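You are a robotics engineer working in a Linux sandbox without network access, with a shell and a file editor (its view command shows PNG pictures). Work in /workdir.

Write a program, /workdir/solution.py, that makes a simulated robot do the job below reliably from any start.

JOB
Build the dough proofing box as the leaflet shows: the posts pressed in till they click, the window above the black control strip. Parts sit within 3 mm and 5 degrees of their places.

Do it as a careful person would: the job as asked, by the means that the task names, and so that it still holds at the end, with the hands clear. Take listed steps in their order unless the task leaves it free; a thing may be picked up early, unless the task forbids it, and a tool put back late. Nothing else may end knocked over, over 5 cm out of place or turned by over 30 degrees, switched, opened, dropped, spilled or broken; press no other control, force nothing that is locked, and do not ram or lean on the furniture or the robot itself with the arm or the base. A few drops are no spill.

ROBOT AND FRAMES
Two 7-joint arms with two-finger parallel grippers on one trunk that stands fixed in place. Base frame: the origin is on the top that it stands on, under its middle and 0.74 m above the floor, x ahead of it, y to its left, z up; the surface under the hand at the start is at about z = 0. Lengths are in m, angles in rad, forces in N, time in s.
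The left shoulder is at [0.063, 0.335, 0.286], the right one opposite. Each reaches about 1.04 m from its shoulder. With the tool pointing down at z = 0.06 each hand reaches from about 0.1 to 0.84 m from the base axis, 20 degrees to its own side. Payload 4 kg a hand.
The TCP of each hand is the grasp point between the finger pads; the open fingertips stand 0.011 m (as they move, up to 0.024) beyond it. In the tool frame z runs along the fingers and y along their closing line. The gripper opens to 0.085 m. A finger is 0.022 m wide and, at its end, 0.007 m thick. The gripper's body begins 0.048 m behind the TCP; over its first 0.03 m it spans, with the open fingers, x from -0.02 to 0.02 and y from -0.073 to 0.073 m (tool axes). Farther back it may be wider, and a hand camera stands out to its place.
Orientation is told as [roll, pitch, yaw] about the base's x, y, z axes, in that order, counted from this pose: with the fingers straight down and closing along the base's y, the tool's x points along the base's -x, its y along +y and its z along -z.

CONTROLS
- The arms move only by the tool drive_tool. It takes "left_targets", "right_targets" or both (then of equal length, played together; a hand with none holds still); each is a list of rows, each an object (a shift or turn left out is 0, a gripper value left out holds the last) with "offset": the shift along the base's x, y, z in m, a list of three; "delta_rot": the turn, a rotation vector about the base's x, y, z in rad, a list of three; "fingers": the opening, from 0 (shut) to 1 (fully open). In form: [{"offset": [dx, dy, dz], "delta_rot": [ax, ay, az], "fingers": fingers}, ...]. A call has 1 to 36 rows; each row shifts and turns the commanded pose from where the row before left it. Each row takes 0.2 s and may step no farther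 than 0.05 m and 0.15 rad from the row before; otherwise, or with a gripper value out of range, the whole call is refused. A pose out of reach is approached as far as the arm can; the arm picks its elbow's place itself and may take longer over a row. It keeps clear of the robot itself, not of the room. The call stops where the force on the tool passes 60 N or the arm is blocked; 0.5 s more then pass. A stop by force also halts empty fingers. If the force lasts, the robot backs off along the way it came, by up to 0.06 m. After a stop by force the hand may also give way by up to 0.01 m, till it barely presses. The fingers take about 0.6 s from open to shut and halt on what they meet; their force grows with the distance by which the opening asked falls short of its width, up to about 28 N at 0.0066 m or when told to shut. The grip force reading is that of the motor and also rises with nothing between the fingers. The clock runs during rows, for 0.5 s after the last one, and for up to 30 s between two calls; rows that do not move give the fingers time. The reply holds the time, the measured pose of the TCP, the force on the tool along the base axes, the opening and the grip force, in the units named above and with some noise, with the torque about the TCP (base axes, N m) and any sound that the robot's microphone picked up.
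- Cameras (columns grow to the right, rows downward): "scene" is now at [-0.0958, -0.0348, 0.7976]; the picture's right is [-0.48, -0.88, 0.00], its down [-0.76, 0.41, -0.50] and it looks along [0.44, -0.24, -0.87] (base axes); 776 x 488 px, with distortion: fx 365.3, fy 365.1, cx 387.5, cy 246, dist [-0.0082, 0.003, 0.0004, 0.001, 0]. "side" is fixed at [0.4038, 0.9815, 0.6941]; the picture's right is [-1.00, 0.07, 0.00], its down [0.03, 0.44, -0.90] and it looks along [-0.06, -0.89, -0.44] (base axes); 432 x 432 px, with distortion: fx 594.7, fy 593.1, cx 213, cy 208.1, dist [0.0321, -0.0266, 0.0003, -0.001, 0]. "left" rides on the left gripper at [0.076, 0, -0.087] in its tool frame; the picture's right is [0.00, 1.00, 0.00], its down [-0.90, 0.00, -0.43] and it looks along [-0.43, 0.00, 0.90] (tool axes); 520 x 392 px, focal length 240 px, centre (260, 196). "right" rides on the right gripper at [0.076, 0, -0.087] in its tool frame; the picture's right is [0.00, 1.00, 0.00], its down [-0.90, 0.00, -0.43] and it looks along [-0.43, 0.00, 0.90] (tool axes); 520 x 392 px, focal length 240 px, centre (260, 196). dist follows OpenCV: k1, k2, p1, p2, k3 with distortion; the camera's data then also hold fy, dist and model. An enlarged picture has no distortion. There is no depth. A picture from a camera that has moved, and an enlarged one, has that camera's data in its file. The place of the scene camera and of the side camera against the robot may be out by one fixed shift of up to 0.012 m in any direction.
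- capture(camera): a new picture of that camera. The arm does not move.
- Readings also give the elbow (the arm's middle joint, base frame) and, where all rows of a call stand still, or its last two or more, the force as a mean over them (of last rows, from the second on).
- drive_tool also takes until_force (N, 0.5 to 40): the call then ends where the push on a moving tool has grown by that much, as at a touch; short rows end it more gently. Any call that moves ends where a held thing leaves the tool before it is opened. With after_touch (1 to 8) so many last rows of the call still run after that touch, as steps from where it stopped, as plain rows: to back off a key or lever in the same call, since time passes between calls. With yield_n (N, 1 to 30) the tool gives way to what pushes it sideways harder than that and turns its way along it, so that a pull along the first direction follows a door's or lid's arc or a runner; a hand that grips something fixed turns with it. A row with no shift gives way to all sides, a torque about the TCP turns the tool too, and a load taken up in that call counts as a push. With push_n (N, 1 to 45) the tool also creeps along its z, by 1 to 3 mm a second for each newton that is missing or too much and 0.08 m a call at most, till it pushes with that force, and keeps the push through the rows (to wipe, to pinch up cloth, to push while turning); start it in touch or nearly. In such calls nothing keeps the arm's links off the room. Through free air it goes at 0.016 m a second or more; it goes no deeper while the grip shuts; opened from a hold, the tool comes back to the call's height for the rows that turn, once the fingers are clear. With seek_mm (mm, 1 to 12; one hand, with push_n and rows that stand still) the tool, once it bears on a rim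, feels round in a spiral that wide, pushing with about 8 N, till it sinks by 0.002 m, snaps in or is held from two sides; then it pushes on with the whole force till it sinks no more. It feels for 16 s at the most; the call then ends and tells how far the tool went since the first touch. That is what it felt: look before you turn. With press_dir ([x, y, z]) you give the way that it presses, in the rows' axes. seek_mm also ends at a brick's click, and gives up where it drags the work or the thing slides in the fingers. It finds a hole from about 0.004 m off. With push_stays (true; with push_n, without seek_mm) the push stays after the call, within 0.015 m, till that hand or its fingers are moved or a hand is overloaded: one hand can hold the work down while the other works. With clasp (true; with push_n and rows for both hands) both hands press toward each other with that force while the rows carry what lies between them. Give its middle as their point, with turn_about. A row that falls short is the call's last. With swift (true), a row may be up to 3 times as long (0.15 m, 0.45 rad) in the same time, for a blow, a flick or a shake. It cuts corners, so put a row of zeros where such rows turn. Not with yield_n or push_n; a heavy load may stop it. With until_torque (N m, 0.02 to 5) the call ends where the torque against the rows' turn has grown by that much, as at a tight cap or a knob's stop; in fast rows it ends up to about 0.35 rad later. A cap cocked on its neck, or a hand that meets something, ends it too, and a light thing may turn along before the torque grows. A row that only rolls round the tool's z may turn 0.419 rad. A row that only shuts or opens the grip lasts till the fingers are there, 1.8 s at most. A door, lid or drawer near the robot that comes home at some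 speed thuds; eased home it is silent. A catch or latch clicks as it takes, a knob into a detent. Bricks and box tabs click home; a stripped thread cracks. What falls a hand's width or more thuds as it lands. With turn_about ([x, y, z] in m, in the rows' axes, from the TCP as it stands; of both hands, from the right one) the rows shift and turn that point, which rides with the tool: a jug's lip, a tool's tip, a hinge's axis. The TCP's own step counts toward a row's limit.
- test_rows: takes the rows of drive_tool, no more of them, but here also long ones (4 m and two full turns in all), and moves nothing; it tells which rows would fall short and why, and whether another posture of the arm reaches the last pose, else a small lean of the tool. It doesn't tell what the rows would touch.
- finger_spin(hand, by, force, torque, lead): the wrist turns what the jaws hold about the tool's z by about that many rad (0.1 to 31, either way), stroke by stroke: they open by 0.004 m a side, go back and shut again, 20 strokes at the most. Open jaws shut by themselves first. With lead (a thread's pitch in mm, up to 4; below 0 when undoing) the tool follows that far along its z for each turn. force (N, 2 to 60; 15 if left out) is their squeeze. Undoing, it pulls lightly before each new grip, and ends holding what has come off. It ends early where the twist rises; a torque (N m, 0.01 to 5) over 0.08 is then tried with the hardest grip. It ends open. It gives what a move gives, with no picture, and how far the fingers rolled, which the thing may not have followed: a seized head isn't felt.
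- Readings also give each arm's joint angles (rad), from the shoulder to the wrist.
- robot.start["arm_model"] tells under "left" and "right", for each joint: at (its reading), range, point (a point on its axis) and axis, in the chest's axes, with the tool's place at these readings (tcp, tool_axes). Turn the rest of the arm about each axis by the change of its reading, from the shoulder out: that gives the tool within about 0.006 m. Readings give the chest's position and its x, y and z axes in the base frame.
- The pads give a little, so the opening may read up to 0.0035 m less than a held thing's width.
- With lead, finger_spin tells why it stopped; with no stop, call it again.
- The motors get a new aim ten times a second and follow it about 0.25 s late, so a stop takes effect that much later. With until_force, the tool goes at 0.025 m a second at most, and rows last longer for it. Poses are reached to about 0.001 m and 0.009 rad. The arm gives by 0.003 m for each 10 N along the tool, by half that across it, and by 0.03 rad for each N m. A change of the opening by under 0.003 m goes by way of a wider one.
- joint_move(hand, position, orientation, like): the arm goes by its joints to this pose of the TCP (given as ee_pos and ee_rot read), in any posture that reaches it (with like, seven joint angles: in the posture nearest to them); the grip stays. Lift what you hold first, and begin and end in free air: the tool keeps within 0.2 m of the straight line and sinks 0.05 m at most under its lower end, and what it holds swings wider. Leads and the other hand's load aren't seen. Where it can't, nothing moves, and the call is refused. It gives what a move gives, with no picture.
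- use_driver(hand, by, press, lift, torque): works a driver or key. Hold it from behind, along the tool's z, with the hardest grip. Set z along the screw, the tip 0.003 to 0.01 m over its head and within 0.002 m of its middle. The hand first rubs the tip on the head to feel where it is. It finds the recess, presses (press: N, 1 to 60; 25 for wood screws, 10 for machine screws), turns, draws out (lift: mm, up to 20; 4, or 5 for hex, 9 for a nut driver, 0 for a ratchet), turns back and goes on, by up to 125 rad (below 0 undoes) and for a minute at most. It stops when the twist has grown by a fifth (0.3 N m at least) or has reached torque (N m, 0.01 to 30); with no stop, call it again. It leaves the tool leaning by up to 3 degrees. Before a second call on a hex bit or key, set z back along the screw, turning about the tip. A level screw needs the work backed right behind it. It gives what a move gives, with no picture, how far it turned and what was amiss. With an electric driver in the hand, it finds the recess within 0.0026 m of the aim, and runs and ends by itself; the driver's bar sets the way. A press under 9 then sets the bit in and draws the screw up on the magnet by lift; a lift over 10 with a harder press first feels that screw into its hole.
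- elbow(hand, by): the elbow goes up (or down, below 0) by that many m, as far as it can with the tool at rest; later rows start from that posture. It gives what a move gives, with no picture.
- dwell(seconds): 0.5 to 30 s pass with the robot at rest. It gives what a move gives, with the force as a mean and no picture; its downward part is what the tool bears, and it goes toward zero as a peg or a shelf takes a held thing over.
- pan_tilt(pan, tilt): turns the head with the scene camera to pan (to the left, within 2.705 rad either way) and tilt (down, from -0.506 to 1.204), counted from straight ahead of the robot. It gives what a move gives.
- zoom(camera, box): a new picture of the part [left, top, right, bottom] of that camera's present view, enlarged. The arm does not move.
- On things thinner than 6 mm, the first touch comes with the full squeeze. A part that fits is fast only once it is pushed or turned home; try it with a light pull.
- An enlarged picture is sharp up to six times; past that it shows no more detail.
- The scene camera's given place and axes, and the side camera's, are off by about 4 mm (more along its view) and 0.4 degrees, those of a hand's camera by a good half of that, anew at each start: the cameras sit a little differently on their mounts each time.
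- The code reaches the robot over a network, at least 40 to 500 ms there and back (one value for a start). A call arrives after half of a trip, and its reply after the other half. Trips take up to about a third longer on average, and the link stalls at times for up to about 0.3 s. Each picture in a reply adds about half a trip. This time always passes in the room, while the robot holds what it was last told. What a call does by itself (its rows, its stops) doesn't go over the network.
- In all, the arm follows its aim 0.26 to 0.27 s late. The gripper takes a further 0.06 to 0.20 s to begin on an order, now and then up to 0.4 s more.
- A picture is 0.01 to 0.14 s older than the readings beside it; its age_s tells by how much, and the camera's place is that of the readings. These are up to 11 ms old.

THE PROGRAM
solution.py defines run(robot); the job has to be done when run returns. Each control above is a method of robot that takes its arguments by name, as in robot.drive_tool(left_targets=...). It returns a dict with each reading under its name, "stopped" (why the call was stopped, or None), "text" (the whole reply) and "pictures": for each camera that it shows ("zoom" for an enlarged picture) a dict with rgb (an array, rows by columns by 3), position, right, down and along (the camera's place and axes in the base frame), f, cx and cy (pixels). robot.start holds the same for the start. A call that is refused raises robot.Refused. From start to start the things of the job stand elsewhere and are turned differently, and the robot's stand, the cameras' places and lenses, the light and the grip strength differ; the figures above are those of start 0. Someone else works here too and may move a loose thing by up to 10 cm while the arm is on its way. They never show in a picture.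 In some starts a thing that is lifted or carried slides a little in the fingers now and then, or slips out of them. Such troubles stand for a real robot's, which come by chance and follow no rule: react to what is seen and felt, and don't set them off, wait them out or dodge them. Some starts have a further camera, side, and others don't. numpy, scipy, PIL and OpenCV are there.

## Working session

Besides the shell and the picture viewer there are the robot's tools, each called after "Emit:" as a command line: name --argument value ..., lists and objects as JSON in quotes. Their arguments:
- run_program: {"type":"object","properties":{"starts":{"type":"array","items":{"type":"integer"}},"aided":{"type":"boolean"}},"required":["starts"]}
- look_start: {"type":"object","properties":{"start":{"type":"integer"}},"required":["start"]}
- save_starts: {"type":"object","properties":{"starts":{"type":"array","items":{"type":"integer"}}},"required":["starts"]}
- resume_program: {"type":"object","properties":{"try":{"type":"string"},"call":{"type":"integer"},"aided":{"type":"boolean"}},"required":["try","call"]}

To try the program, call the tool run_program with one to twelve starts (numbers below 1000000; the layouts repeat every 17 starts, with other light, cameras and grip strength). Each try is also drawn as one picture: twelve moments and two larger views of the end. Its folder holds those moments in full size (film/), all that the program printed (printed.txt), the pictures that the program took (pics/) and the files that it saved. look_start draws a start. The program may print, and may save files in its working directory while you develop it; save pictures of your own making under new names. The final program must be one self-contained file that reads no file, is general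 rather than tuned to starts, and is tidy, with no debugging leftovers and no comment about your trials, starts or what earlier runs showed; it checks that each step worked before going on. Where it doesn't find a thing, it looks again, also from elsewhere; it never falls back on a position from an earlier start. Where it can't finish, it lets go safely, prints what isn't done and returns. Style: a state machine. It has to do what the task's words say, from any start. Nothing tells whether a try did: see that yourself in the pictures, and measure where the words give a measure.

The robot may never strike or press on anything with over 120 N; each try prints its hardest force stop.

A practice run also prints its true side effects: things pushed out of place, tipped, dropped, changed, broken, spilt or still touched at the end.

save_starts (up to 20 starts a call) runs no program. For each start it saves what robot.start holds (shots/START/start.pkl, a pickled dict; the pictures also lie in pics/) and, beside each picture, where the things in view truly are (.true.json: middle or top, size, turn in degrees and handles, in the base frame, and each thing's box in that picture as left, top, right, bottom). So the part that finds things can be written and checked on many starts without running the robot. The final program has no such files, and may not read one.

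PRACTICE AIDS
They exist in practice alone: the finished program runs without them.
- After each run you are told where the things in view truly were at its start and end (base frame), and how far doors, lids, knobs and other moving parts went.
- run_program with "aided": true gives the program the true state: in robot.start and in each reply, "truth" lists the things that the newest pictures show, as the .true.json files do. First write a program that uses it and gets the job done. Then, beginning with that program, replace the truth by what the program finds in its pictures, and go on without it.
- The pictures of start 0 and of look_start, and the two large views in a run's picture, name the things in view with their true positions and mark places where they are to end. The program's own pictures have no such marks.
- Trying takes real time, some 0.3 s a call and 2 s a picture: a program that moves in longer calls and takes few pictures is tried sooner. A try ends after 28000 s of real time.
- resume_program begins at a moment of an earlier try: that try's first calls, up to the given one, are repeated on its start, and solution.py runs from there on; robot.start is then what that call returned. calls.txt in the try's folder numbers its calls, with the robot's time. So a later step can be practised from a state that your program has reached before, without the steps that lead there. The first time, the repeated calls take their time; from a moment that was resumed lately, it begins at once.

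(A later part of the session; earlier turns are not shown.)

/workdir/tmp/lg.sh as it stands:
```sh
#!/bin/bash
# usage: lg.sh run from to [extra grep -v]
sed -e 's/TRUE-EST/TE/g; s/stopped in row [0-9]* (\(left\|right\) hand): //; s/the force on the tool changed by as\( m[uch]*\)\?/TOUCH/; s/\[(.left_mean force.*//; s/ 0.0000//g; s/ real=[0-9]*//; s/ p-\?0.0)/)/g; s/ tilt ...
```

```bash
cd /workdir && grep PLAN runs/045_start119/log.txt; bash tmp/lg.sh 045_start119 185 245 | head -70
```

```text
PLAN [np.str_('post 4'), np.str_('side panel 1')] {np.str_('post 3'): array([0.001 , 0.0046])} post 1
 #187 r (0.3781 -0.2227 0.1509 y-21.8 p-0.2) F [0.8, -0.8, 0.0] T [-0.02, 0.03, 0.0] op 0.0198 
 #188 r (0.3778 -0.2229 0.1398 y-22.2 p-0.1) F [-1.8, -1.4, 13.7] T [-0.06, 0.16, -0.03] op 0.0198 [('heard', 'snap')]
 over seat 0.2 True
#188 t=348 PRESS post 2
 over seat 0.2 True
 #189 r (0.3777 -0.2230 0.1397 y-22.2 p-0.1) F [0.1, -0.1, 0.1] T [-0.01, 0.02, -0.01] op 0.0404 
 #191 measure base 0.92/218 w0.87 [-0.3 0.1 0.1 -0.6] TE(-0.4 0.0 0.4 y0.2)
 #191 find base 0.025 0.61 (0.2584 -0.2506 y157.8) TE(-5.7 -0.8 0.5 y0.2)
 #191 measure base 0.92/207 w0.85 [-5.3 -0.9 0.2 -0.6] TE(-0.4 0.0 0.3 y0.2)
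 placed post 2 TE(0.1 0.0 0.5 y0.2) fit 0.92/207 [-5.3 -0.9 0.2 -0.6]
 plan Fetch right cost 0.49 reach(0.0000 0.1250 y180.0) grip(0.0000 0.1250 y180.0) 
#191 t=353 APPROACH post 3
 #193 measure post stand 1.00/100 w1.00 [-0.5 -0. -0.6 0. ] TE(0.5 1.1 0.6 y-0.0)
 #193 find post stand 0.025 0.92 (0.4400 0.1073 y-103.0) TE(-1.2 1.8 0.0 y-0.0)
 #193 measure post stand 1.00/100 w1.00 [-1.7 0.7 -0.6 0. ] TE(0.5 1.1 0.6 y-0.0)
 #195 measure post stand 1.00/100 w1.00 [-0.1 0.1 -0.6 0.2] TE(0.6 1.0 0.6 y-0.0)
 #195 find post stand 0.025 0.95 (0.4401 0.1097 y-103.0) TE(1.3 2.3 0.0 y-0.0)
 #195 measure post stand 1.00/100 w1.00 [ 0.7 1.3 -0.6 0.2] TE(0.6 1.0 0.6 y-0.0)
 #197 r (0.4470 0.1358 0.1326 y76.9 p-0.1) F [0.6, 0.4, -0.1] T [0.04, 0.05, 0.02] op 0.0404 
 #201 r (0.4472 0.1350 0.1334 y76.9 p-0.2) F [0.7, 0.7, 0.0] T [-0.02, -0.03, 0.02] op 0.0201 
#201 t=368 LIFT post 3
#202 t=370 CARRY post 3
 seat (0.0950 -0.0700 0.0140 y90.0) hand (0.2021 -0.1521 0.2246 y67.9 p0.1)
#203 t=376 ALIGN post 3
INJECT aim [1.0289 4.5891]
 #204 measure base 0.96/155 w0.88 [ 0.4 -0.2 -0.3 0.5] TE(-0.7 0.2 0.8 y0.2)
 #205 hold 0.94 nominal TE(-0.2 -0.2 -0.1 y0.1 tilt1) fit TE(0.1 -0.1 0.1 y0.1 tilt1) p-0.1
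 #207 r (0.2063 -0.1537 0.1663 y67.4 p-0.3) F [-0.3, 0.4, -0.2] T [-0.02, -0.02, -0.04] op 0.0201 
 #211 r (0.2054 -0.1536 0.1593 y67.6 p0.1) F [-0.8, -0.3, 0.5] T [-0.03, 0.01, 0.0] op 0.0201 TOUCH 
 #212 hold 0.76 nominal TE(0.4 0.0 0.2 y0.4) fit TE(0.7 0.3 10.1 y0.4) p-0.4
 #213 r (0.2026 -0.1522 0.1566 y68.4 p0.3) F [0.9, -1.5, 8.6] T [-0.18, -0.05, 0.02] op 0.0201 
 over seat 7.7 False
#213 t=406 PRESS post 3
 #214 r (0.2042 -0.1483 0.1506 y68.5 p-0.7) F [1.0, 2.3, 16.0] T [0.08, -0.07, 0.04] op 0.0201 
 #215 r (0.2046 -0.1484 0.1377 y68.5 p-0.8) F [0.5, 3.4, 19.0] T [0.12, 0.02, -0.01] op 0.0201 
 #216 r (0.2050 -0.1469 0.1238 y68.6 p-0.9) F [-1.0, 5.4, 28.4] T [0.1, 0.21, -0.02] op 0.0207 
 over seat -25.0 False
#216 t=414 RETRY post 3
 nudge [0. 0.] aim error [1.7785 0.7924]
#217 t=417 ALIGN post 3
 #218 measure base 1.00/130 w1.00 [-0.1 0.2 -0.1 0.2] TE(-0.6 -0.0 0.6 y0.2)
 #219 hold 0.55 WIDE nominal TE(-1.6 -0.2 33.1 y-0.4 tilt11) fit TE(-1.1 0.0 43.0 y-0.5 tilt11) p-0.4
 #221 r (0.2014 -0.1516 0.1757 y67.4 p-0.4) F [-0.6, -0.2, -1.2] T [0.02, 0.02, 0.02] op 0.0207 
 #225 r (0.2013 -0.1524 0.1612 y67.6 p-0.4) F [-0.2, 0.2, -0.4] T [0.01, -0.03, 0.01] op 0.0207 
 #226 r (0.2026 -0.1515 0.1441 y68.0 p-0.3) F [-0.3, 0.6, -0.4] T [0.01, 0.0, -0.01] op 0.0207 
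 #227 r (0.2051 -0.1424 0.1232 y68.3 p1.0) F [1.0, 0.9, 8.7] T [-0.12, -0.02, 0.04] op 0.0207 
 over seat -25.6 False
#227 t=454 PRESS post 3
 #228 r (0.2048 -0.1422 0.1233 y68.3 p1.2) F [0.5, -0.1, 4.1] T [-0.05, 0.04, -0.01] op 0.0207 TOUCH 
 #229 r (0.2041 -0.1436 0.1232 y68.4 p1.0) F [-0.2, -1.2, 2.7] T [-0.09, 0.05, 0.01] op 0.0207 TOUCH 
 #230 r (0.2073 -0.1370 0.1191 y68.3 p0.6) F [1.0, 6.4, 36.7] T [-0.37, 0.3, -0.05] op 0.0207 
 over seat -29.7 False
#230 t=460 RETRY post 3
 nudge [2. 0.] aim error [-5.0879 -0.2636]
#231 t=463 ALIGN post 3
 #232 measure base 1.00/128 w1.00 [ 0.1 -0.3 -0.3 -0.3] TE(-0.7 0.3 0.8 y0.2)
 #233 hold 0.51 WIDE nominal TE(1.0 -0.2 35.1 y-0.3 tilt15) fit TE(1.6 0.1 44.9 y-0.4 tilt15) p-0.4
 #235 r (0.2016 -0.1538 0.1749 y67.5 p-0.3) F [0.4, 0.3, -0.2] T [0.01, 0.0, 0.0] op 0.0207 
 #239 r (0.2005 -0.1541 0.1621 y67.5 p-0.4) F [-0.1, -0.5, -0.3] T [-0.03, -0.02, 0.01] op 0.0207 
 #240 r (0.2025 -0.1533 0.1434 y68.0 p-0.3) F [-0.2, 0.5, -0.5] T [-0.02, 0.01, 0.01] op 0.0207 
 #241 r (0.1981 -0.1549 0.1233 y67.7 p0.6) F [1.9, -3.2, 11.1] T [-0.4, -0.05, 0.02] op 0.0207 
 over seat -25.5 False
#241 t=501 PRESS post 3
 #242 r (0.1978 -0.1540 0.1230 y67.6 p0.6) F [0.0, -1.3, 2.8] T [-0.11, 0.03, -0.02] op 0.0207 TOUCH 
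 #243 r (0.1984 -0.1530 0.1227 y67.6 p0.1) F [0.2, 0.4, -0.4] T [0.0, 0.0, -0.03] op 0.0207 TOUCH 
 #244 r (0.2011 -0.1466 0.1199 y67.7 p-0.4) F [-0.5, 0.4, 1.4] T [0.01, -0.03, -0.01] op 0.0207 TOUCH 
 over seat -29.0 False
#244 t=508 RETRY post 3
 nudge [-2. 0.] aim error [-3.7827 -1.9727]
#245 t=511 ALIGN post 3
```

```bash
cd /workdir && bash tmp/lg.sh 045_start106 396 436 "measure\|find" | head -14; tail -n 18 runs/045_start106/calls.txt | cut -c1-200; echo; bash tmp/lg.sh 045_start133 38 54 ; bash tmp/lg.sh 045_start133 392 440 "measure\|find"; sed -n 408,420p runs/045_start133/calls.txt | cut -c1-160
```

```text
 #396 l (0.1084 -0.0974 0.1156 y-82.2 p-8.5) F [-0.5, -1.2, 0.1] T [-0.01, 0.09, 0.01] op 0.0039 
#396 t=833 LIFT window
#397 t=836 CARRY window
INJECT window 10 of 20
 #398 l (0.1735 -0.1795 0.2851 y-106.9 p-8.6) F [-0.3, -1.0, 0.1] T [-0.01, 0.01, -0.03] op 0.0341 [('heard', 'thud')]
 #399 l (0.1733 -0.1794 0.2853 y-106.9 p-8.7) F [-0.5, 0.2, -0.3] T [0.02, 0.02, 0.01] op 0.0002 
Trouble: the window has left the fingers
#399 t=842 LOST window
#400 t=843 LOCATE window
 #417 spot (-0.0665 -0.0788 0.0617 y97.8 p9.7 r-153) TE(232.7 356.5 -137.6 y-17.8 tilt91) (0.3098 -0.2435 0.1196 y-25.7 p87.0 r-6) TE(65.7 380.2 -152.2 y15.7 tilt91) (0.4
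 #436 confirm False 0.34/282 (-0.0674 -0.0769 0.0515 y86.7 p-4.5 r-149) tilt 149 TE(235.6 341.2 -165.0 y-6.7 tilt91) 
Trouble: the right arm has no clear way
#436 t=942 RECOVER window
Trouble: the right arm has no clear way
419 910.7 s joint_move
420 912.0 s dwell
421 912.3 s zoom
422 914.8 s drive_tool
423 917.1 s joint_move
424 918.4 s dwell
425 918.6 s zoom
426 922.6 s drive_tool
427 923.9 s dwell
428 924.2 s zoom
429 927.1 s drive_tool
430 930.0 s joint_move
431 931.4 s dwell
432 931.6 s zoom
433 935.8 s drive_tool
434 940.5 s joint_move
435 941.8 s dwell
436 942.0 s zoom

 #41 measure base 1.00/164 w1.00 [ 1. 1.8 2.1 -0.6] TE(-0.6 -1.1 -1.6 y0.5)
 #41 find base 0.025 0.81 (0.2328 0.0980 y122.6) TE(-2.0 -1.3 0.5 y0.4)
 #41 measure base 1.00/164 w1.00 [-1.4 -0.2 2.1 -0.6] TE(-0.6 -1.1 -1.6 y0.5)
 #41 measure base 1.00/168 w1.00 [-1.1 0.9 2.2 0. ] TE(0.5 -2.0 -1.7 y0.5)
 #41 find base 0.025 0.94 (0.2328 0.0939 y122.5) TE(1.4 -3.6 0.5 y0.5)
 #41 measure base 1.00/168 w1.00 [ 0.9 -1.6 2.2 0. ] TE(0.5 -2.0 -1.7 y0.5)
 #41 measure base 1.00/174 w1.00 [-0.6 0.1 2. 0.2] TE(1.1 -2.1 -1.5 y0.4)
 #41 find base 0.025 0.96 (0.2346 0.0945 y122.5) TE(1.9 -1.7 0.5 y0.5)
 #41 measure base 1.00/174 w1.00 [0.8 0.4 2. 0.2] TE(1.1 -2.1 -1.5 y0.4)
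 #41 measure base 1.00/122 w1.00 [-1. -0.8 2.6 0.5] TE(2.1 -1.4 -2.1 y0.4)
 #41 find base 0.025 0.85 (0.2348 0.0939 y122.6) TE(2.5 -1.8 0.5 y0.4)
 #41 measure base 1.00/122 w1.00 [ 0.4 -0.4 2.6 0.5] TE(2.1 -1.4 -2.1 y0.4)
 #41 measure base 1.00/149 w1.00 [-0.5 -0.4 2.7 -1.1] TE(2.7 -0.9 -2.2 y0.5)
 #41 find base 0.025 0.89 (0.2360 0.0935 y122.6) TE(3.5 -1.0 0.5 y0.4)
 #41 measure base 1.00/149 w1.00 [ 0.8 -0.1 2.7 -1.1] TE(2.7 -0.9 -2.2 y0.5)
 mount right base True 1.00/776 [ 0.91 -1.66 1.54 1.66 -0.36 1.9 ] TE(1.1 -0.4 0.5 y0.5)
 plan Fetch right cost 1.11 reach(0.0000 0.0232 y180.0 p8.6) grip(0.0000 0.0232 y180.0 p8.6) 
#41 t=101 APPROACH pan
 #44 measure pan 1.00/90 w1.00 [-4.3 0. 0.4 -4.8] TE(1.2 -1.2 -0.4 y-0.3)
 #44 find pan 0.025 0.82 (0.3488 -0.3552 y168.5) TE(-0.4 0.7 0.0 y-0.5)
 #44 measure pan 0.98/88 w0.97 [-1.6 0.8 0. -5.7] TE(1.2 -0.1 -0.0 y-0.2)
 #46 measure pan 0.14/13 w0.05 [ -0.2 -3.5 0. -21.3] TE(94.7 -15.2 -0.0 y2.0)
 #46 find pan 0.025 0.13 NO
 #46 find pan 0.15 0.65 (0.2489 -0.3166 y167.1) TE(-13.0 -1.6 0.0 y1.9)
 #46 measure pan 0.71/44 w0.06 [-1.2 -0.1 0.1 7.4] TE(-11.8 -1.4 -0.1 y1.5)
 plan Fetch right cost 1.11 reach(0.0000 0.0232 y180.0 p8.6) grip(0.0000 0.0232 y180.0 p8.6) 
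#46 t=116 APPROACH pan
 #48 measure pan 0.12/11 w0.05 [-0.1 -1.4 -0. -4.8] TE(94.3 -18.8 0.0 y1.0)
 #48 find pan 0.025 0.11 NO
 #48 find pan 0.15 0.66 (0.2542 -0.3166 y167.1) TE(-7.9 -0.4 0.0 y1.9)
 #48 measure pan 0.65/31 w0.12 [-4.5 0.4 0.1 0.5] TE(-3.5 -0.8 -0.1 y1.9)
#48 t=121 SEARCH pan
 #49 find pan None 0.90 (0.2583 -0.3197 y169.9) TE(-3.4 -2.4 0.0 y-0.9)
 plan Fetch left cost 1.56 reach(0.0000 0.0220 y180.0) grip(0.0000 0.0220 y180.0) 
#49 t=121 APPROACH pan
Trouble: the left arm has no clear way
#50 t=128 RECOVER pan
 #53 measure base 1.00/164 w1.00 [ 0.6 -1.3 0.1 2.2] TE(0.5 1.0 0.4 y0.4)
 #53 find base 0.025 0.97 (0.2363 0.0968 y122.5) TE(0.8 1.0 0.5 y0.5)
 #53 measure base 1.00/164 w1.00 [0.3 0. 0.1 2.2] TE(0.5 1.0 0.4 y0.4)
 plan Fetch left cost 1.84 reach(0.0000 0.0220 y180.0) grip(0.0000 0.0220 y180.0) 
#53 t=137 APPROACH pan
 #392 hold 1.00 nominal TE(0.1 0.1 -0.3 y-0.4) fit TE(-0.5 -0.0 -0.4 y-0.2) p-0.3
#392 t=914 CARRY lid
INJECT lid 4 of 22
 #393 l (0.1290 -0.1664 0.2357 y-37.9 p0.1) F [-0.2, -0.4, 0.8] T [-0.01, -0.01, -0.01] op 0.0589 [('heard', 'thud')]
 #394 l (0.1288 -0.1665 0.2355 y-37.9 p0.1) F [-0.8, 0.4, 0.6] T [-0.04, 0.0, 0.01] op 0.0002 
Trouble: the lid has left the fingers
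#394 t=921 LOST lid
#395 t=923 LOCATE lid
 #412 spot (0.1161 -0.1660 0.0199 y-8.1 p0.1) TE(-0.3 1.0 -0.9 y0.1)
Trouble: the right arm has no clear way
#415 t=983 RECOVER lid
#419 t=999 LOCATE lid
 #436 spot (0.1162 -0.1661 0.0198 y-8.1) TE(-0.3 1.0 -0.8 y0.1)
Trouble: the right arm has no clear way
#439 t=1056 RECOVER lid
408 961.4 s dwell
409 961.8 s capture
410 966.0 s drive_tool
411 967.5 s dwell
412 968.0 s capture
413 981.6 s drive_tool
414 983.1 s dwell
415 983.6 s zoom
416 990.2 s drive_tool
417 995.1 s drive_tool
418 999.1 s joint_move
419 999.6 s zoom
420 1005.4 s drive_tool
```

```bash
cd /workdir; ls; wc -l src/*; cat build.sh; cat tmp/ed.py; cat src/7_builder.py
```

```text
build.sh
pics
runs
shots
solution.py
src
start0
tmp
   180 src/1_geometry.py
   364 src/2_vision.py
   348 src/3_things.py
   320 src/4_arm.py
   329 src/5_world.py
   329 src/6_planner.py
   609 src/7_builder.py
   138 src/debug.py
  2617 total
#!/bin/bash
# build.sh [clean | extra.py [state.pk ...]]
cd /workdir; cat src/[1-9]_*.py > solution.py
if [ "$1" != clean ]; then cat src/debug.py >> solution.py
  for a in "$@"; do case $a in *.py) cat $a >> solution.py;; *.pk) echo "RESUME = globals().get('RESUME', []) + ['$(base64 -w0 $a)']" >> solution.py;; esac; done
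fi
python3 -c "import solution" && wc -l solution.py
def ed(f,*pairs):
    p='/workdir/src/'+f; s=open(p).read()
    for a,b in zip(pairs[::2],pairs[1::2]):
        assert s.count(a)==1,(f,s.count(a),a)
        s=s.replace(a,b)
    open(p,'w').write(s)
def fn(f,name,new,cls=None):
    """replace a whole def (or add after, if new starts with +)"""
    import re
    p='/workdir/src/'+f; L=open(p).read().split('\n'); k=0
    if cls: k=[i for i,l in enumerate(L) if l.startswith('class '+cls)][0]
    i=[i for i,l in enumerate(L) if i>=k and re.match(r'\s*def '+name+r'\(',l)][0]
    ind=len(L[i])-len(L[i].lstrip()); j=i+1
    while j<len(L) and (not L[j].strip() or len(L[j])-len(L[j].lstrip())>ind): j+=1
    while not L[j-1].strip(): j-=1
    if new.startswith('+'): L[j:j]=['']*(1 if ind else 2)+new[1:].strip('\n').split('\n')
    elif not new: del L[i:j+(1 if ind else 2)]
    else: L[i:j]=new.strip('\n').split('\n')
    open(p,'w').write('\n'.join(L))


# ---------------------------------------------------------------- the state machine

LIGHT_TOUCH, FIRM_TOUCH = 3.0, 7.0
HOVER = 0.006
MOST_TRIES = 16
NUDGES = np.array([(0, 0), (0, 0), (1, 0), (-1, 0), (0, 1), (0, -1)]) * 0.002


class Builder:
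    """Each state is a method that does one step, checks it and gives the next state."""

    def __init__(self, robot):
        self.link = Link(robot)
        self.arms = {side: Arm(self.link, side) for side in ("left", "right")}
        self.arms["left"].other, self.arms["right"].other = self.arms["right"], self.arms["left"]
        self.eyes = Eyes(self.link, self.arms)
        self.world = World(self.arms)
        self.planner = Planner(self.world, self.eyes)
        self.todo = list(self.world.parts)
        self.plan, self.place, self.aim = NO_PLAN, None, None
        self.tries = 0          # with this part
        self.fumbles = 0        # at taking it from where it fell
        self.setbacks = 0       # with this hold on it
        self.misses = 0         # at this seat
        self.nudge = np.zeros(2)
        self.unsure = False     # it was taken from where it fell, so it may sit askew or have shoved the base
        self.home = False       # it was heard or felt to be on its seat

    def run(self, state):
        while state:
            try:
                state = state()
            except Trouble as trouble:
                print(f"Trouble: {trouble}")
                if state in (self.give_up, self.finish):
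                    state = self.finish if state == self.give_up else None
                elif isinstance(trouble, Stuck) or state == self.survey:
                    state = self.give_up
                else:
                    state = self.lost if isinstance(trouble, Dropped) else self.recover
        print("Not done: " + ", ".join(part.name for part in self.todo) if self.todo else "The proofing box is built.")

    @property
    def part(self):
        return self.todo[0]

    @property
    def arm(self):
        return self.arms.get(self.part.holder, self.plan.arm)

    def spend_try(self):
        self.tries += 1
        if self.tries > MOST_TRIES:
            raise Stuck(f"too many tries with the {self.part.name}")

    # ------------------------------------------------------------ moving

    def travel(self, arm, goal, fingers=None, alone=True):
        """Takes a hand, and what it holds, to a pose by a clear way; if alone, once the other one is parked."""
        world = self.world
        if alone:
            self.make_way(arm)
        self.planner.parked.discard(arm.side)
        self.aim = (arm, goal)
        held = world.on(arm.side)
        load = beads([block(part.offset, part.kind.size) for part in held], 0.03) + [0, 0, 0, 0.01]
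        lowest = 0.065 - (load[:, :3] @ goal[2, :3]).min() if held else 0.2
        fixed = world.room() + arm.links()[:1] + arm.other.body() + world.part_boxes(world.on(arm.other.side))
        loose = world.loose() + [TABLE_TOP]
        if not held:
            arm.relax(fixed + loose)
        stopped = arm.drive(arm.route(station(goal), fixed, loose, load, lowest), pace=0.8 if held else 1.0, fingers=fingers)
        if held:
            self.check_hold()
        if stopped or gap(arm.pose, goal)[0] > 0.015:
            raise Trouble(f"the {arm.side} arm didn't arrive ({stopped})")
        if not held:
            arm.relax(fixed + loose)

    def park(self, arm):
        if arm.side not in self.planner.parked:
            self.travel(arm, self.planner.parking(arm), alone=False)
            self.planner.parked.add(arm.side)
            self.planner.at_rest[arm.side] = arm.body()

    def make_way(self, arm):
        """Parks the other arm; where this one is in its way, this one first."""
        try:
            self.park(arm.other)
        except Dropped:
            raise
        except Trouble:
            self.park(arm)
            self.park(arm.other)

    def holds(self, arm):
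        """Whether the fingers stand as far apart as the part is thick."""
        width = self.part.kind.width
        return abs(arm.reading("opening") - width) < min(0.006, 0.6 * width)

    def check_hold(self):
        if not self.holds(self.arm):
            raise Dropped(f"the {self.part.name} has left the fingers")

    def close_on(self, arm, reach, askew=False):
        """Brings the open fingers around the part and shuts them. Backs off if they don't hold it."""
        target, ready = self.world.pose(self.part) @ reach, arm.pose
        self.aim = (arm, target)
        arm.move(target, until_force=FIRM_TOUCH)
        if gap(arm.pose, target)[0] < 0.004:
            arm.settle(target)
            arm.set_fingers(0)
            if self.holds(arm) or askew and PANEL_THICKNESS < arm.reading("opening") < 0.025:
                return True
            arm.set_fingers(self.part.kind.gape)
        arm.move(ready, pace=0.5)
        self.planner.failed.append(self.aim)
        return False

    def take_over(self, arm, grip, target):
        """Notes that a hand holds the part. Its fingers centre the part, but leave any miss along them."""
        x, _, z, _, pitch, _ = station(inverse(arm.pose) @ target)
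        self.world.where.pop(self.part.name, None)
        self.fumbles, self.setbacks, self.unsure = 0, 0, self.part.astray
        self.part.holder, self.part.offset, self.part.grip = arm.side, frame(x, 0, z, 0, pitch) @ inverse(grip), grip

    def draw_back(self, arm, rise):
        """Draws the fingers off what they were around, then lifts the hand."""
        clear = arm.pose @ frame(z=0.04)
        arm.drive([station(clear), station(raised(clear, rise))], pace=0.7)

    # ------------------------------------------------------------ looking

    def lookout_points(self, near):
        """Points all over the table, nearest to this one first."""
        points = apply(self.world.where["table"], grid((-0.55, -0.27), np.arange(0.25, 1.3, 0.33), 0))
        return sorted(points, key=lambda point: np.linalg.norm(point - near))

    def lookouts(self, near):
        """Views of the table: by the head, then by the hands."""
        yield self.eyes.look("scene")
        for point in self.lookout_points(near):
            arm = self.planner.viewer(point, 0.46)
            cost, pose = self.planner.vantage(arm, point, 0.46)
            if np.isfinite(cost):
                self.travel(arm, pose)
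                yield self.eyes.look(arm.side)

    def find(self, things, near):
        """Searches the table for things that stand as they were set out. Gives those that it doesn't find."""
        for view in self.lookouts(near):
            things = [thing for thing in things if not self.world.find(thing, view)]
            if not things:
                break
        return things

    def look_around(self, arm, point, height, boxes=()):
        """Views of a point from several sides, enlarged on the boxes if any are given."""
        views = []
        for pose in self.planner.tour(arm, point, height):
            self.travel(arm, pose, FULL_OPENING)
            self.link.call("dwell", seconds=0.5)
            views.append(self.eyes.look(arm.side, boxes))
        return views

    def sees_base(self):
        """Looks at the base from above, and tells whether it is found near where it is thought to be."""
        point = self.world.where["base"][:3, 3]
        arm = self.planner.viewer(point, 0.42)
        self.travel(arm, self.planner.vantage(arm, point, 0.42)[1])
        return self.world.track("base", self.eyes.look(arm.side, self.world.boxes("base", 0.05)))

    def review_base(self):
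        """Brings the base's pose up to date, wherever on the table it is now."""
        last = self.world.where["base"]
        if not self.sees_base() and (self.find(["base"], last[:3, 3]) or not self.sees_base()):
            self.world.where["base"] = last

    def calibrate_on(self, arm, thing):
        """Looks at a thing from several sides, to find both it and how this hand's camera sits on its mount."""
        world = self.world
        views = self.look_around(arm, world.where[thing][:3, 3] + [0, 0, BASE_TOP], 0.3, world.boxes(thing, 0.03))
        if len(views) < 4 or sum(world.track(thing, view) for view in views) < 3:
            return False
        if thing == "base" and not any([world.face_strip(view) for view in views]):
            return False

        def mounted(values, view):
            view.remount(values[3:])
            return world.where[thing] @ frame(values[0], values[1], 0, values[2])

        result = fit(views, world.looks(thing)[3], mounted, [0.01, 0.01, 0.1] + [0.003] * 3 + [0.005] * 3,
                     (0.012, 0.008, 0.004, 0.002, 0.001), world.screens(thing))
        if result.support > 0.8:
            world.where[thing], self.eyes.mounts[arm.side] = result.pose, result.values[3:]
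            self.eyes.calibrated.add(arm.side)
        return result.support > 0.8

    def measure_hold(self):
        """Looks how the part sits in the fingers, and tells whether it is seen there. A panel shows only its edge."""
        part = self.part
        boxes = [block(raised(self.world.pose(part), -drop), part.kind.size, 0.012) for drop in (0, 0.02)]
        return part.kind in PANELS or self.world.track_held(part, self.eyes.look(self.arm.side, boxes, close=True))

    def hand_at_seat(self):
        """The pose of the hand that puts the held part on its seat."""
        return self.world.where["base"] @ self.place @ frame(*self.nudge) @ inverse(self.part.offset)

    def height_over_seat(self):
        return self.world.pose(self.part)[2, 3] - self.place[2, 3]

    # ------------------------------------------------------------ states: getting ready

    def survey(self):
        """Finds the walls, clears the head's view and finds every thing of the job."""
        if not any(self.world.find_room(view) for view in self.eyes.glances()):
            raise Stuck("can't make out the table")
        for arm in self.arms.values():
            self.park(arm)
        self.world.find_room(self.eyes.look("scene"))
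        missing = self.find(["base", *STANDS, "lid", "rack", "pan"], apply(self.world.where["table"], (-0.5, 0.2, 0)))
        if missing:
            raise Stuck(f"can't find: {', '.join(missing)}")
        return self.calibrate

    def calibrate(self):
        """Calibrates each hand's camera on the base or, where it can't, on another thing."""
        for arm in self.arms.values():
            for thing in ("base", "lid", "post stand"):
                if arm.side not in self.eyes.calibrated:
                    self.calibrate_on(arm, thing)
        if not self.eyes.calibrated:
            raise Trouble("the base isn't where it was")
        return self.choose

    # ------------------------------------------------------------ states: taking a part

    def choose(self):
        """Picks the way to get the next part into a hand. One that is hard to take where it lies is slid away first."""
        if not self.todo:
            return self.finish
        self.spend_try()
        part, doubt = self.part, 10 * self.fumbles
        self.fumbles += part.astray
        for leeway in LEEWAYS:
            self.world.leeway = leeway
            plan = self.planner.take(part, self.world.pose(part))
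            self.plan = cheapest([plan._replace(cost=plan.cost + doubt)])
            if self.plan.cost > 30 and part.holder == part.name:
                self.plan = cheapest([self.plan, self.planner.drag(part)])
            if self.plan is not NO_PLAN:
                return {Fetch: self.approach, Scoop: self.scoop, Raising: self.back_up, Drag: self.drag}[type(self.plan)]
        raise Stuck(f"no arm can take the {part.name} to its seat")

    def approach(self):
        """Brings the open hand up to the part. One that stands as it was set out has to be seen there twice."""
        part, arm, world = self.part, self.arm, self.world
        kind, grip = part.kind, self.plan.reach
        if part.astray:
            self.travel(arm, world.pose(part) @ grip @ frame(z=BACK_OFF), kind.gape)
            return self.grip
        proud = kind.size[2] - kind.grip_height
        self.travel(arm, raised(world.pose(part) @ grip, kind.look_height), kind.gape)
        for step, leeway, unseen in ((raised(grip, proud + 0.04), 0.035, self.search),
                                     (grip @ frame(z=proud + 0.032), 0.008, self.choose)):
            expected = world.pose(part)
            if not world.track(part.holder, self.eyes.look(arm.side, world.boxes(part.holder, 0.03))):
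                return unseen
            effort = self.planner.effort(arm, part, world.pose(part) @ grip, grip_balls(kind), kind.rise)
            if np.isinf(effort) or np.greater(gap(world.pose(part), expected), (leeway, 7 * leeway)).any():
                return self.choose
            arm.move(world.pose(part) @ step)
        return self.grip

    def grip(self):
        """Shuts the fingers on the part."""
        part, arm = self.part, self.arm
        if not self.close_on(arm, self.plan.reach):
            return self.locate if part.astray or len(self.planner.failed) > 1 else self.choose
        self.take_over(arm, self.plan.grip, self.world.pose(part) @ self.plan.reach)
        return self.lift

    def lift(self):
        """Lifts the part clear. A flat one that can't be made out in the fingers is put back, the first few times."""
< truncated lines 331-348 >
...turn self.inspect
        if np.isinf(cost):
            raise Trouble(f"the {arm.side} arm can't take the {part.name} to its seat")
        self.place, self.misses, self.nudge = self.world.free_seats(part)[index], 0, np.zeros(2)
        self.travel(arm, raised(self.hand_at_seat(), max(part.kind.entry + 0.034, 0.1) - self.place[2, 3]))
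        return self.align

    def inspect(self):
        """Looks where the base is, and shows both faces of a panel to the head to see how it sits in the fingers."""
        part, arm, world = self.part, self.arm, self.world
        self.unsure, slips = False, []
        self.review_base()
        for pose in self.planner.showing(arm, part) if part.kind in PANELS else ():
            self.travel(arm, pose)
            self.link.call("dwell", seconds=0.5)
            slips.append(world.slip_of(part, self.eyes.look("scene", world.part_boxes([part], 0.035))))
        slips = [slip for slip in slips if slip is not None]
        if len(slips) == 2 and np.less(np.ptp(slips, axis=0), (0.04, 0.007, 0.05)).all():
            along, up, turned = np.mean(slips, 0)   # the camera's own error to the side cancels
            part.offset = part.offset @ part.kind.centre @ frame(along, 0, up, 0, turned) @ inverse(part.kind.centre)
            part.grip = inverse(part.offset)
        return self.carry

    def align(self):
        """Looks at the base and at how the part sits in the fingers, and holds the part just over its seat."""
        part, arm, world = self.part, self.arm, self.world
        if part.kind is not LID:
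            result = world.measure("base", self.eyes.look(arm.side, world.boxes("base", 0.02)), doubt=0.001)
            if result.seen > 40 and result.support < 0.5 and not self.setbacks:
                raise Trouble("the base isn't where it was")
            if result.seen > 40 and result.support > 0.85:
                world.where["base"] = result.pose
        expected = part.offset
        self.measure_hold()
        if tilt(inverse(expected) @ part.offset) > 0.15:
            self.spend_try()
            return self.carry
        self.aim = (arm, self.hand_at_seat())
        hover = raised(self.hand_at_seat(), part.kind.entry + HOVER - self.place[2, 3])
        arm.move(raised(self.hand_at_seat(), self.height_over_seat()), pace=0.5)
        if not arm.move(hover, pace=0.1, until_force=LIGHT_TOUCH):
            arm.settle(hover)
        self.check_hold()
        return self.seat

    def seat(self):
        """Lowers the part by touch till it rests on its seat. A post that stops without a click feels its way in."""
        part, arm, target = self.part, self.arm, self.hand_at_seat()
        inside = max(part.kind.entry - 0.008 - self.place[2, 3], 0)
        stopped = arm.move(raised(target, inside), pace=0.025, until_force=part.kind.push)
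        for height in [*np.arange(inside - 0.03, 0.01, -0.03), -0.005]:
            stopped = stopped or arm.move(raised(target, height), pace=0.12 if height > 0 else 0.04,
                                          until_force=2 * part.kind.push)
        self.check_hold()
        if self.height_over_seat() > part.kind.slack and not self.link.clicked:
            self.measure_hold()
        if part.kind is POST and not self.link.clicked:
            self.link.call("drive_tool", **{f"{arm.side}_targets": [{}] * 2}, push_n=14, seek_mm=4, press_dir=[0, 0, -1])
            self.check_hold()
        if self.link.clicked or self.height_over_seat() < part.kind.slack:
            return self.press if part.kind is POST else self.release
        return self.retry

    def press(self):
        """Presses a post home till it clicks."""
        for force in (15, 25, 38):
            if not self.link.clicked:
                self.arm.touch((0, 0, -0.006 - 0.0003 * force), force)
        self.check_hold()
        return self.release if self.link.clicked else self.retry

    def retry(self):
        """Lifts a part that didn't go in and shifts the aim: for a panel, away from the end that bears."""
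        part, arm = self.part, self.arm
        self.misses += 1
        part.astray |= part.kind is POST
        pose, twist = self.world.pose(part), 0
        if part.kind in PANELS:
            before = arm.load()
            arm.move(raised(arm.pose, -0.0015))
            force, torque = arm.load() - before
            twist = (torque + np.cross((arm.pose - pose)[:3, 3], force)) @ pose[:3, 1]
            if pose[2, 3] > POST_TOP:
                part.offset = inverse(arm.pose) @ raised(self.world.pose(part), POST_TOP - pose[2, 3])
        arm.move(raised(arm.pose, part.kind.entry + 0.05 - self.world.pose(part)[2, 3]), pace=0.3)
        self.check_hold()
        if self.misses == len(NUDGES):
            raise Trouble(f"the {part.name} won't go in")
        if part.kind in PANELS and (pose[2, 3] < POST_TOP - 0.015 or self.misses == 2 and not self.setbacks):
            raise Trouble(f"the {part.name} may have turned in the fingers")
        self.nudge = self.nudge + [0.0017 * np.sign(twist), 0] if abs(twist) > 0.1 else NUDGES[self.misses]
        return self.align

    def release(self):
        """Lets go of the seated part."""
        part, arm = self.part, self.arm
        arm.set_fingers(part.kind.gape)
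        self.plan = self.plan._replace(arm=arm)
        part.holder, part.offset, self.home = "base", self.place, self.link.clicked
        return self.tamp if part.kind in PANELS else self.check

    def tamp(self):
        """Presses the shut fingers on a panel's top, to push it home and to feel that it stands at its height."""
        part, arm = self.part, self.arm
        arm.move(raised(arm.pose, 0.042), pace=0.5)
        arm.set_fingers(0)
        arm.touch((0, 0, -0.036), FIRM_TOUCH)
        self.home = abs(room_left(self.world.part_boxes([part]), hand_balls(0), arm.pose)) < 0.002
        return self.check

    def check(self):
        """Draws the hand away and looks at the base, and at the part unless that was heard or felt to be home."""
        part, world = self.part, self.world
        self.draw_back(self.arm, part.kind.look_height - 0.04)
        aimed_at = world.pose(part)
        view = self.eyes.look(self.arm.side, world.boxes("base", 0.02))
        if part.kind is not LID:
            world.track("base", view)
        seated = world.pose(part)
        if part.kind.slender:
            return self.next_part if self.home and gap(aimed_at, seated)[0] < 0.006 else self.locate
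        result = fit([view], part.kind.edges, lambda v, _: seated @ frame(*v), (0.003, 0.003, 0.0005, 0.03),
                     (0.005, 0.003), world.screens(part.name))
        seen = result.support > 0.65 and result.weakest > 0.3
        return self.next_part if seen and np.less(gap(result.pose, seated), (0.0025, 0.07)).all() else self.locate

    def next_part(self):
        self.todo.pop(0)
        self.tries, self.fumbles, self.planner.failed, self.link.clicked = 0, 0, [], False
        return self.choose

    # ------------------------------------------------------------ states: a part that has gone astray

    def lost(self):
        """Takes the hand that has lost its part up."""
        arm = self.arm
        self.world.set_loose(self.part, self.world.pose(self.part))
        arm.move(raised(arm.pose, max(0.3 - arm.pose[2, 3], 0)), fingers=self.part.kind.gape)
        return self.locate

    def locate(self):
        """Finds the part in whatever pose it lies: around where it last was, then all over the table."""
        part, world, planner = self.part, self.world, self.planner
        last = world.pose(part)
        world.set_loose(part, last)
        near = (last @ part.kind.centre)[:3, 3] * [1, 1, 0]
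        for point in [near, *self.lookout_points(near)]:
            views = self.look_around(planner.viewer(point, 0.37), point, 0.37)
            world.note_shove(views)
            for pose in world.spot(part, views) if len(views) > 2 else ():
                middle = (pose @ part.kind.centre)[:3, 3]
                height = max(0.35 - middle[2], 0.25)
                views = self.look_around(planner.viewer(middle, height), middle, height, [block(pose, part.kind.size, 0.02)])
                if len(views) > 1 and world.confirm(part, views, pose):
                    seat = world.seat_under(part)
                    if seat is None or part.kind is POST and not self.link.clicked:
                        return self.choose
                    del world.where[part.name]
                    part.holder, part.offset = "base", seat
                    return self.next_part
        raise Stuck(f"can't find the {part.name}")

    def drag(self):
        """Presses the shut fingers on the part and slides it over the table."""
        arm, start = self.arm, self.plan.start
        self.travel(arm, raised(start, 0.03), 0)
        self.aim = (arm, start)
        if arm.touch((0, 0, -0.055), LIGHT_TOUCH):
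            arm.move(frame(*self.plan.shift) @ arm.pose, pace=0.12, push_n=4, press_dir=[0, 0, -1])
            self.world.where[self.part.name] = frame(*(arm.pose - start)[:2, 3]) @ self.world.pose(self.part)
        self.fumbles = 0
        self.planner.failed.append(self.aim)
        arm.move(raised(arm.pose, 0.05))
        return self.locate

    def scoop(self):
        """Shuts the fingers askew on a panel's raised edge, and lifts that edge till the panel lies along them."""
        part, arm, reach = self.part, self.arm, self.plan.reach
        lying = self.world.pose(part)
        self.travel(arm, lying @ reach @ frame(z=BACK_OFF), part.kind.gape)
        if not self.close_on(arm, reach, askew=True):
            return self.locate
        self.take_over(arm, self.plan.grip, lying @ reach)
        sag = ((lying - self.world.pose(part)) @ part.kind.centre)[:3, 3]
        arm.move(frame(*2 * sag) @ arm.pose, pace=0.15)
        return self.lift

    def back_up(self):
        """Sets one hand's fingers on the table behind a flat panel, and with the other's pushes it against them."""
        arm, stop, hinge = self.arm, self.arm.other, self.plan.hinge
        self.travel(stop, raised(self.plan.backstop, 0.02), 0)
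        stop.touch((0, 0, -0.026), LIGHT_TOUCH)
        if stop.pose[2, 3] > self.plan.backstop[2, 3] + 0.003:
            self.planner.failed.append(self.aim)
            return self.locate
        stop.move(raised(stop.pose, -0.001))
        beside = hinge.lifter(0, 0, 0.008)
        self.travel(arm, raised(beside, 0.03), 0, alone=False)
        self.aim = (arm, beside)
        arm.settle(raised(beside, 0.007))
        if arm.touch((0, 0, -0.011), 2) and arm.pose[2, 3] < beside[2, 3] + 0.003:
            arm.settle(raised(arm.pose, 0.0008))
            if arm.touch(-0.04 * hinge.pose[:3, 1], 4):
                shift = frame(*(arm.pose - hinge.lifter(0, 0))[:3, 3])
                self.plan = self.plan._replace(hinge=hinge._replace(pose=shift @ hinge.pose))
                return self.tip_up
        return self.let_lie

    def tip_up(self):
        """Lifts the panel's edge in an arc, pressing it toward the fingers that stop it."""
        arm, hinge = self.arm, self.plan.hinge
        for last, step in zip(TIPPING, TIPPING[1:]):
            miss = (arm.pose - hinge.lifter(*last))[:3, 3]
            if np.linalg.norm(miss) > 0.012:
                return self.let_lie
            arc = [station(frame(*miss) @ hinge.lifter(*angles)) for angles in between(last, step, 4)]
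            toward = -(hinge.pose @ frame(roll=(last[0] + step[0]) / 2))[:3, 1]
            arm.drive([arc], pace=0.2, push_n=4, press_dir=toward.tolist(), push_stays=True)
        return self.catch

    def catch(self):
        """Opens the fingers, so that the tipped panel sinks between them, and grips it."""
        arm, target = self.arm, self.plan.hinge.catcher()
        arm.set_fingers(0.036)
        self.link.call("dwell", seconds=1)
        arm.move(target, pace=0.2)
        arm.set_fingers(0)
        if not self.holds(arm):
            return self.let_lie
        self.take_over(arm, self.plan.grip, target)
        return self.lift

    def let_lie(self):
        """Takes both hands off a panel that didn't come up."""
        self.planner.failed.append(self.aim)
        self.draw_back(self.arm, 0.02)
        self.park(self.arm)
        return self.locate

    def hand_over(self):
        """Passes the part to the other hand."""
        part, giver, plan = self.part, self.arm, self.plan
        self.spend_try()
        self.travel(giver, plan.giver_pose)
        self.measure_hold()
        self.travel(plan.arm, self.world.pose(part) @ plan.reach @ frame(z=BACK_OFF), part.kind.gape, alone=False)
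        self.check_hold()
        if self.close_on(plan.arm, plan.reach):
            self.take_over(plan.arm, plan.grip, self.world.pose(part) @ plan.reach)
            giver.set_fingers(part.kind.gape)
            giver.move(giver.pose @ frame(z=BACK_OFF), pace=0.5)
        self.check_hold()
        self.measure_hold()
        return self.carry

    def set_down(self):
        """Takes a part that is held badly to a clear place on the table."""
        self.travel(self.arm, raised(self.planner.clearing(self.arm, self.part), 0.05))
        return self.let_go

    def let_go(self):
        """Lowers the held part till it rests on something, and leaves it there."""
        part, arm = self.part, self.arm
        arm.touch((0, 0, -self.world.pose(part)[2, 3] - 0.01), FIRM_TOUCH)
        arm.set_fingers(part.kind.gape)
        self.world.set_loose(part, self.world.pose(part))
        self.draw_back(arm, 0.08)
        return self.locate

    # ------------------------------------------------------------ states: other troubles, and the end

    def search(self):
        """Looks for a part, or its stand, that isn't where it was."""
        return self.locate if self.find([self.part.holder], self.world.pose(self.part)[:3, 3]) else self.choose

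    def recover(self):
        """Looks at things afresh after a step that failed, and takes the step up again."""
        part = self.part
        self.spend_try()
        self.planner.failed.append(self.aim)
        if part.holder in self.arms:
            self.setbacks += 1
            return self.set_down if self.setbacks > (4 if part.kind.slender else 2) else self.inspect
        self.review_base()
        if part.astray or part.holder == "base":
            return self.locate
        return self.choose if self.eyes.calibrated else self.calibrate

    def give_up(self):
        """Sets down what a hand still holds."""
        if self.part.holder in self.arms:
            with contextlib.suppress(Trouble):
                self.set_down()
            self.let_go()
        return self.finish

    def finish(self):
        """Takes both hands away."""
        if "table" in self.world.where:
            self.make_way(self.arms["left"])
            self.park(self.arms["left"])


def run(robot):
    builder = Builder(robot)
    builder.run(builder.survey)
```

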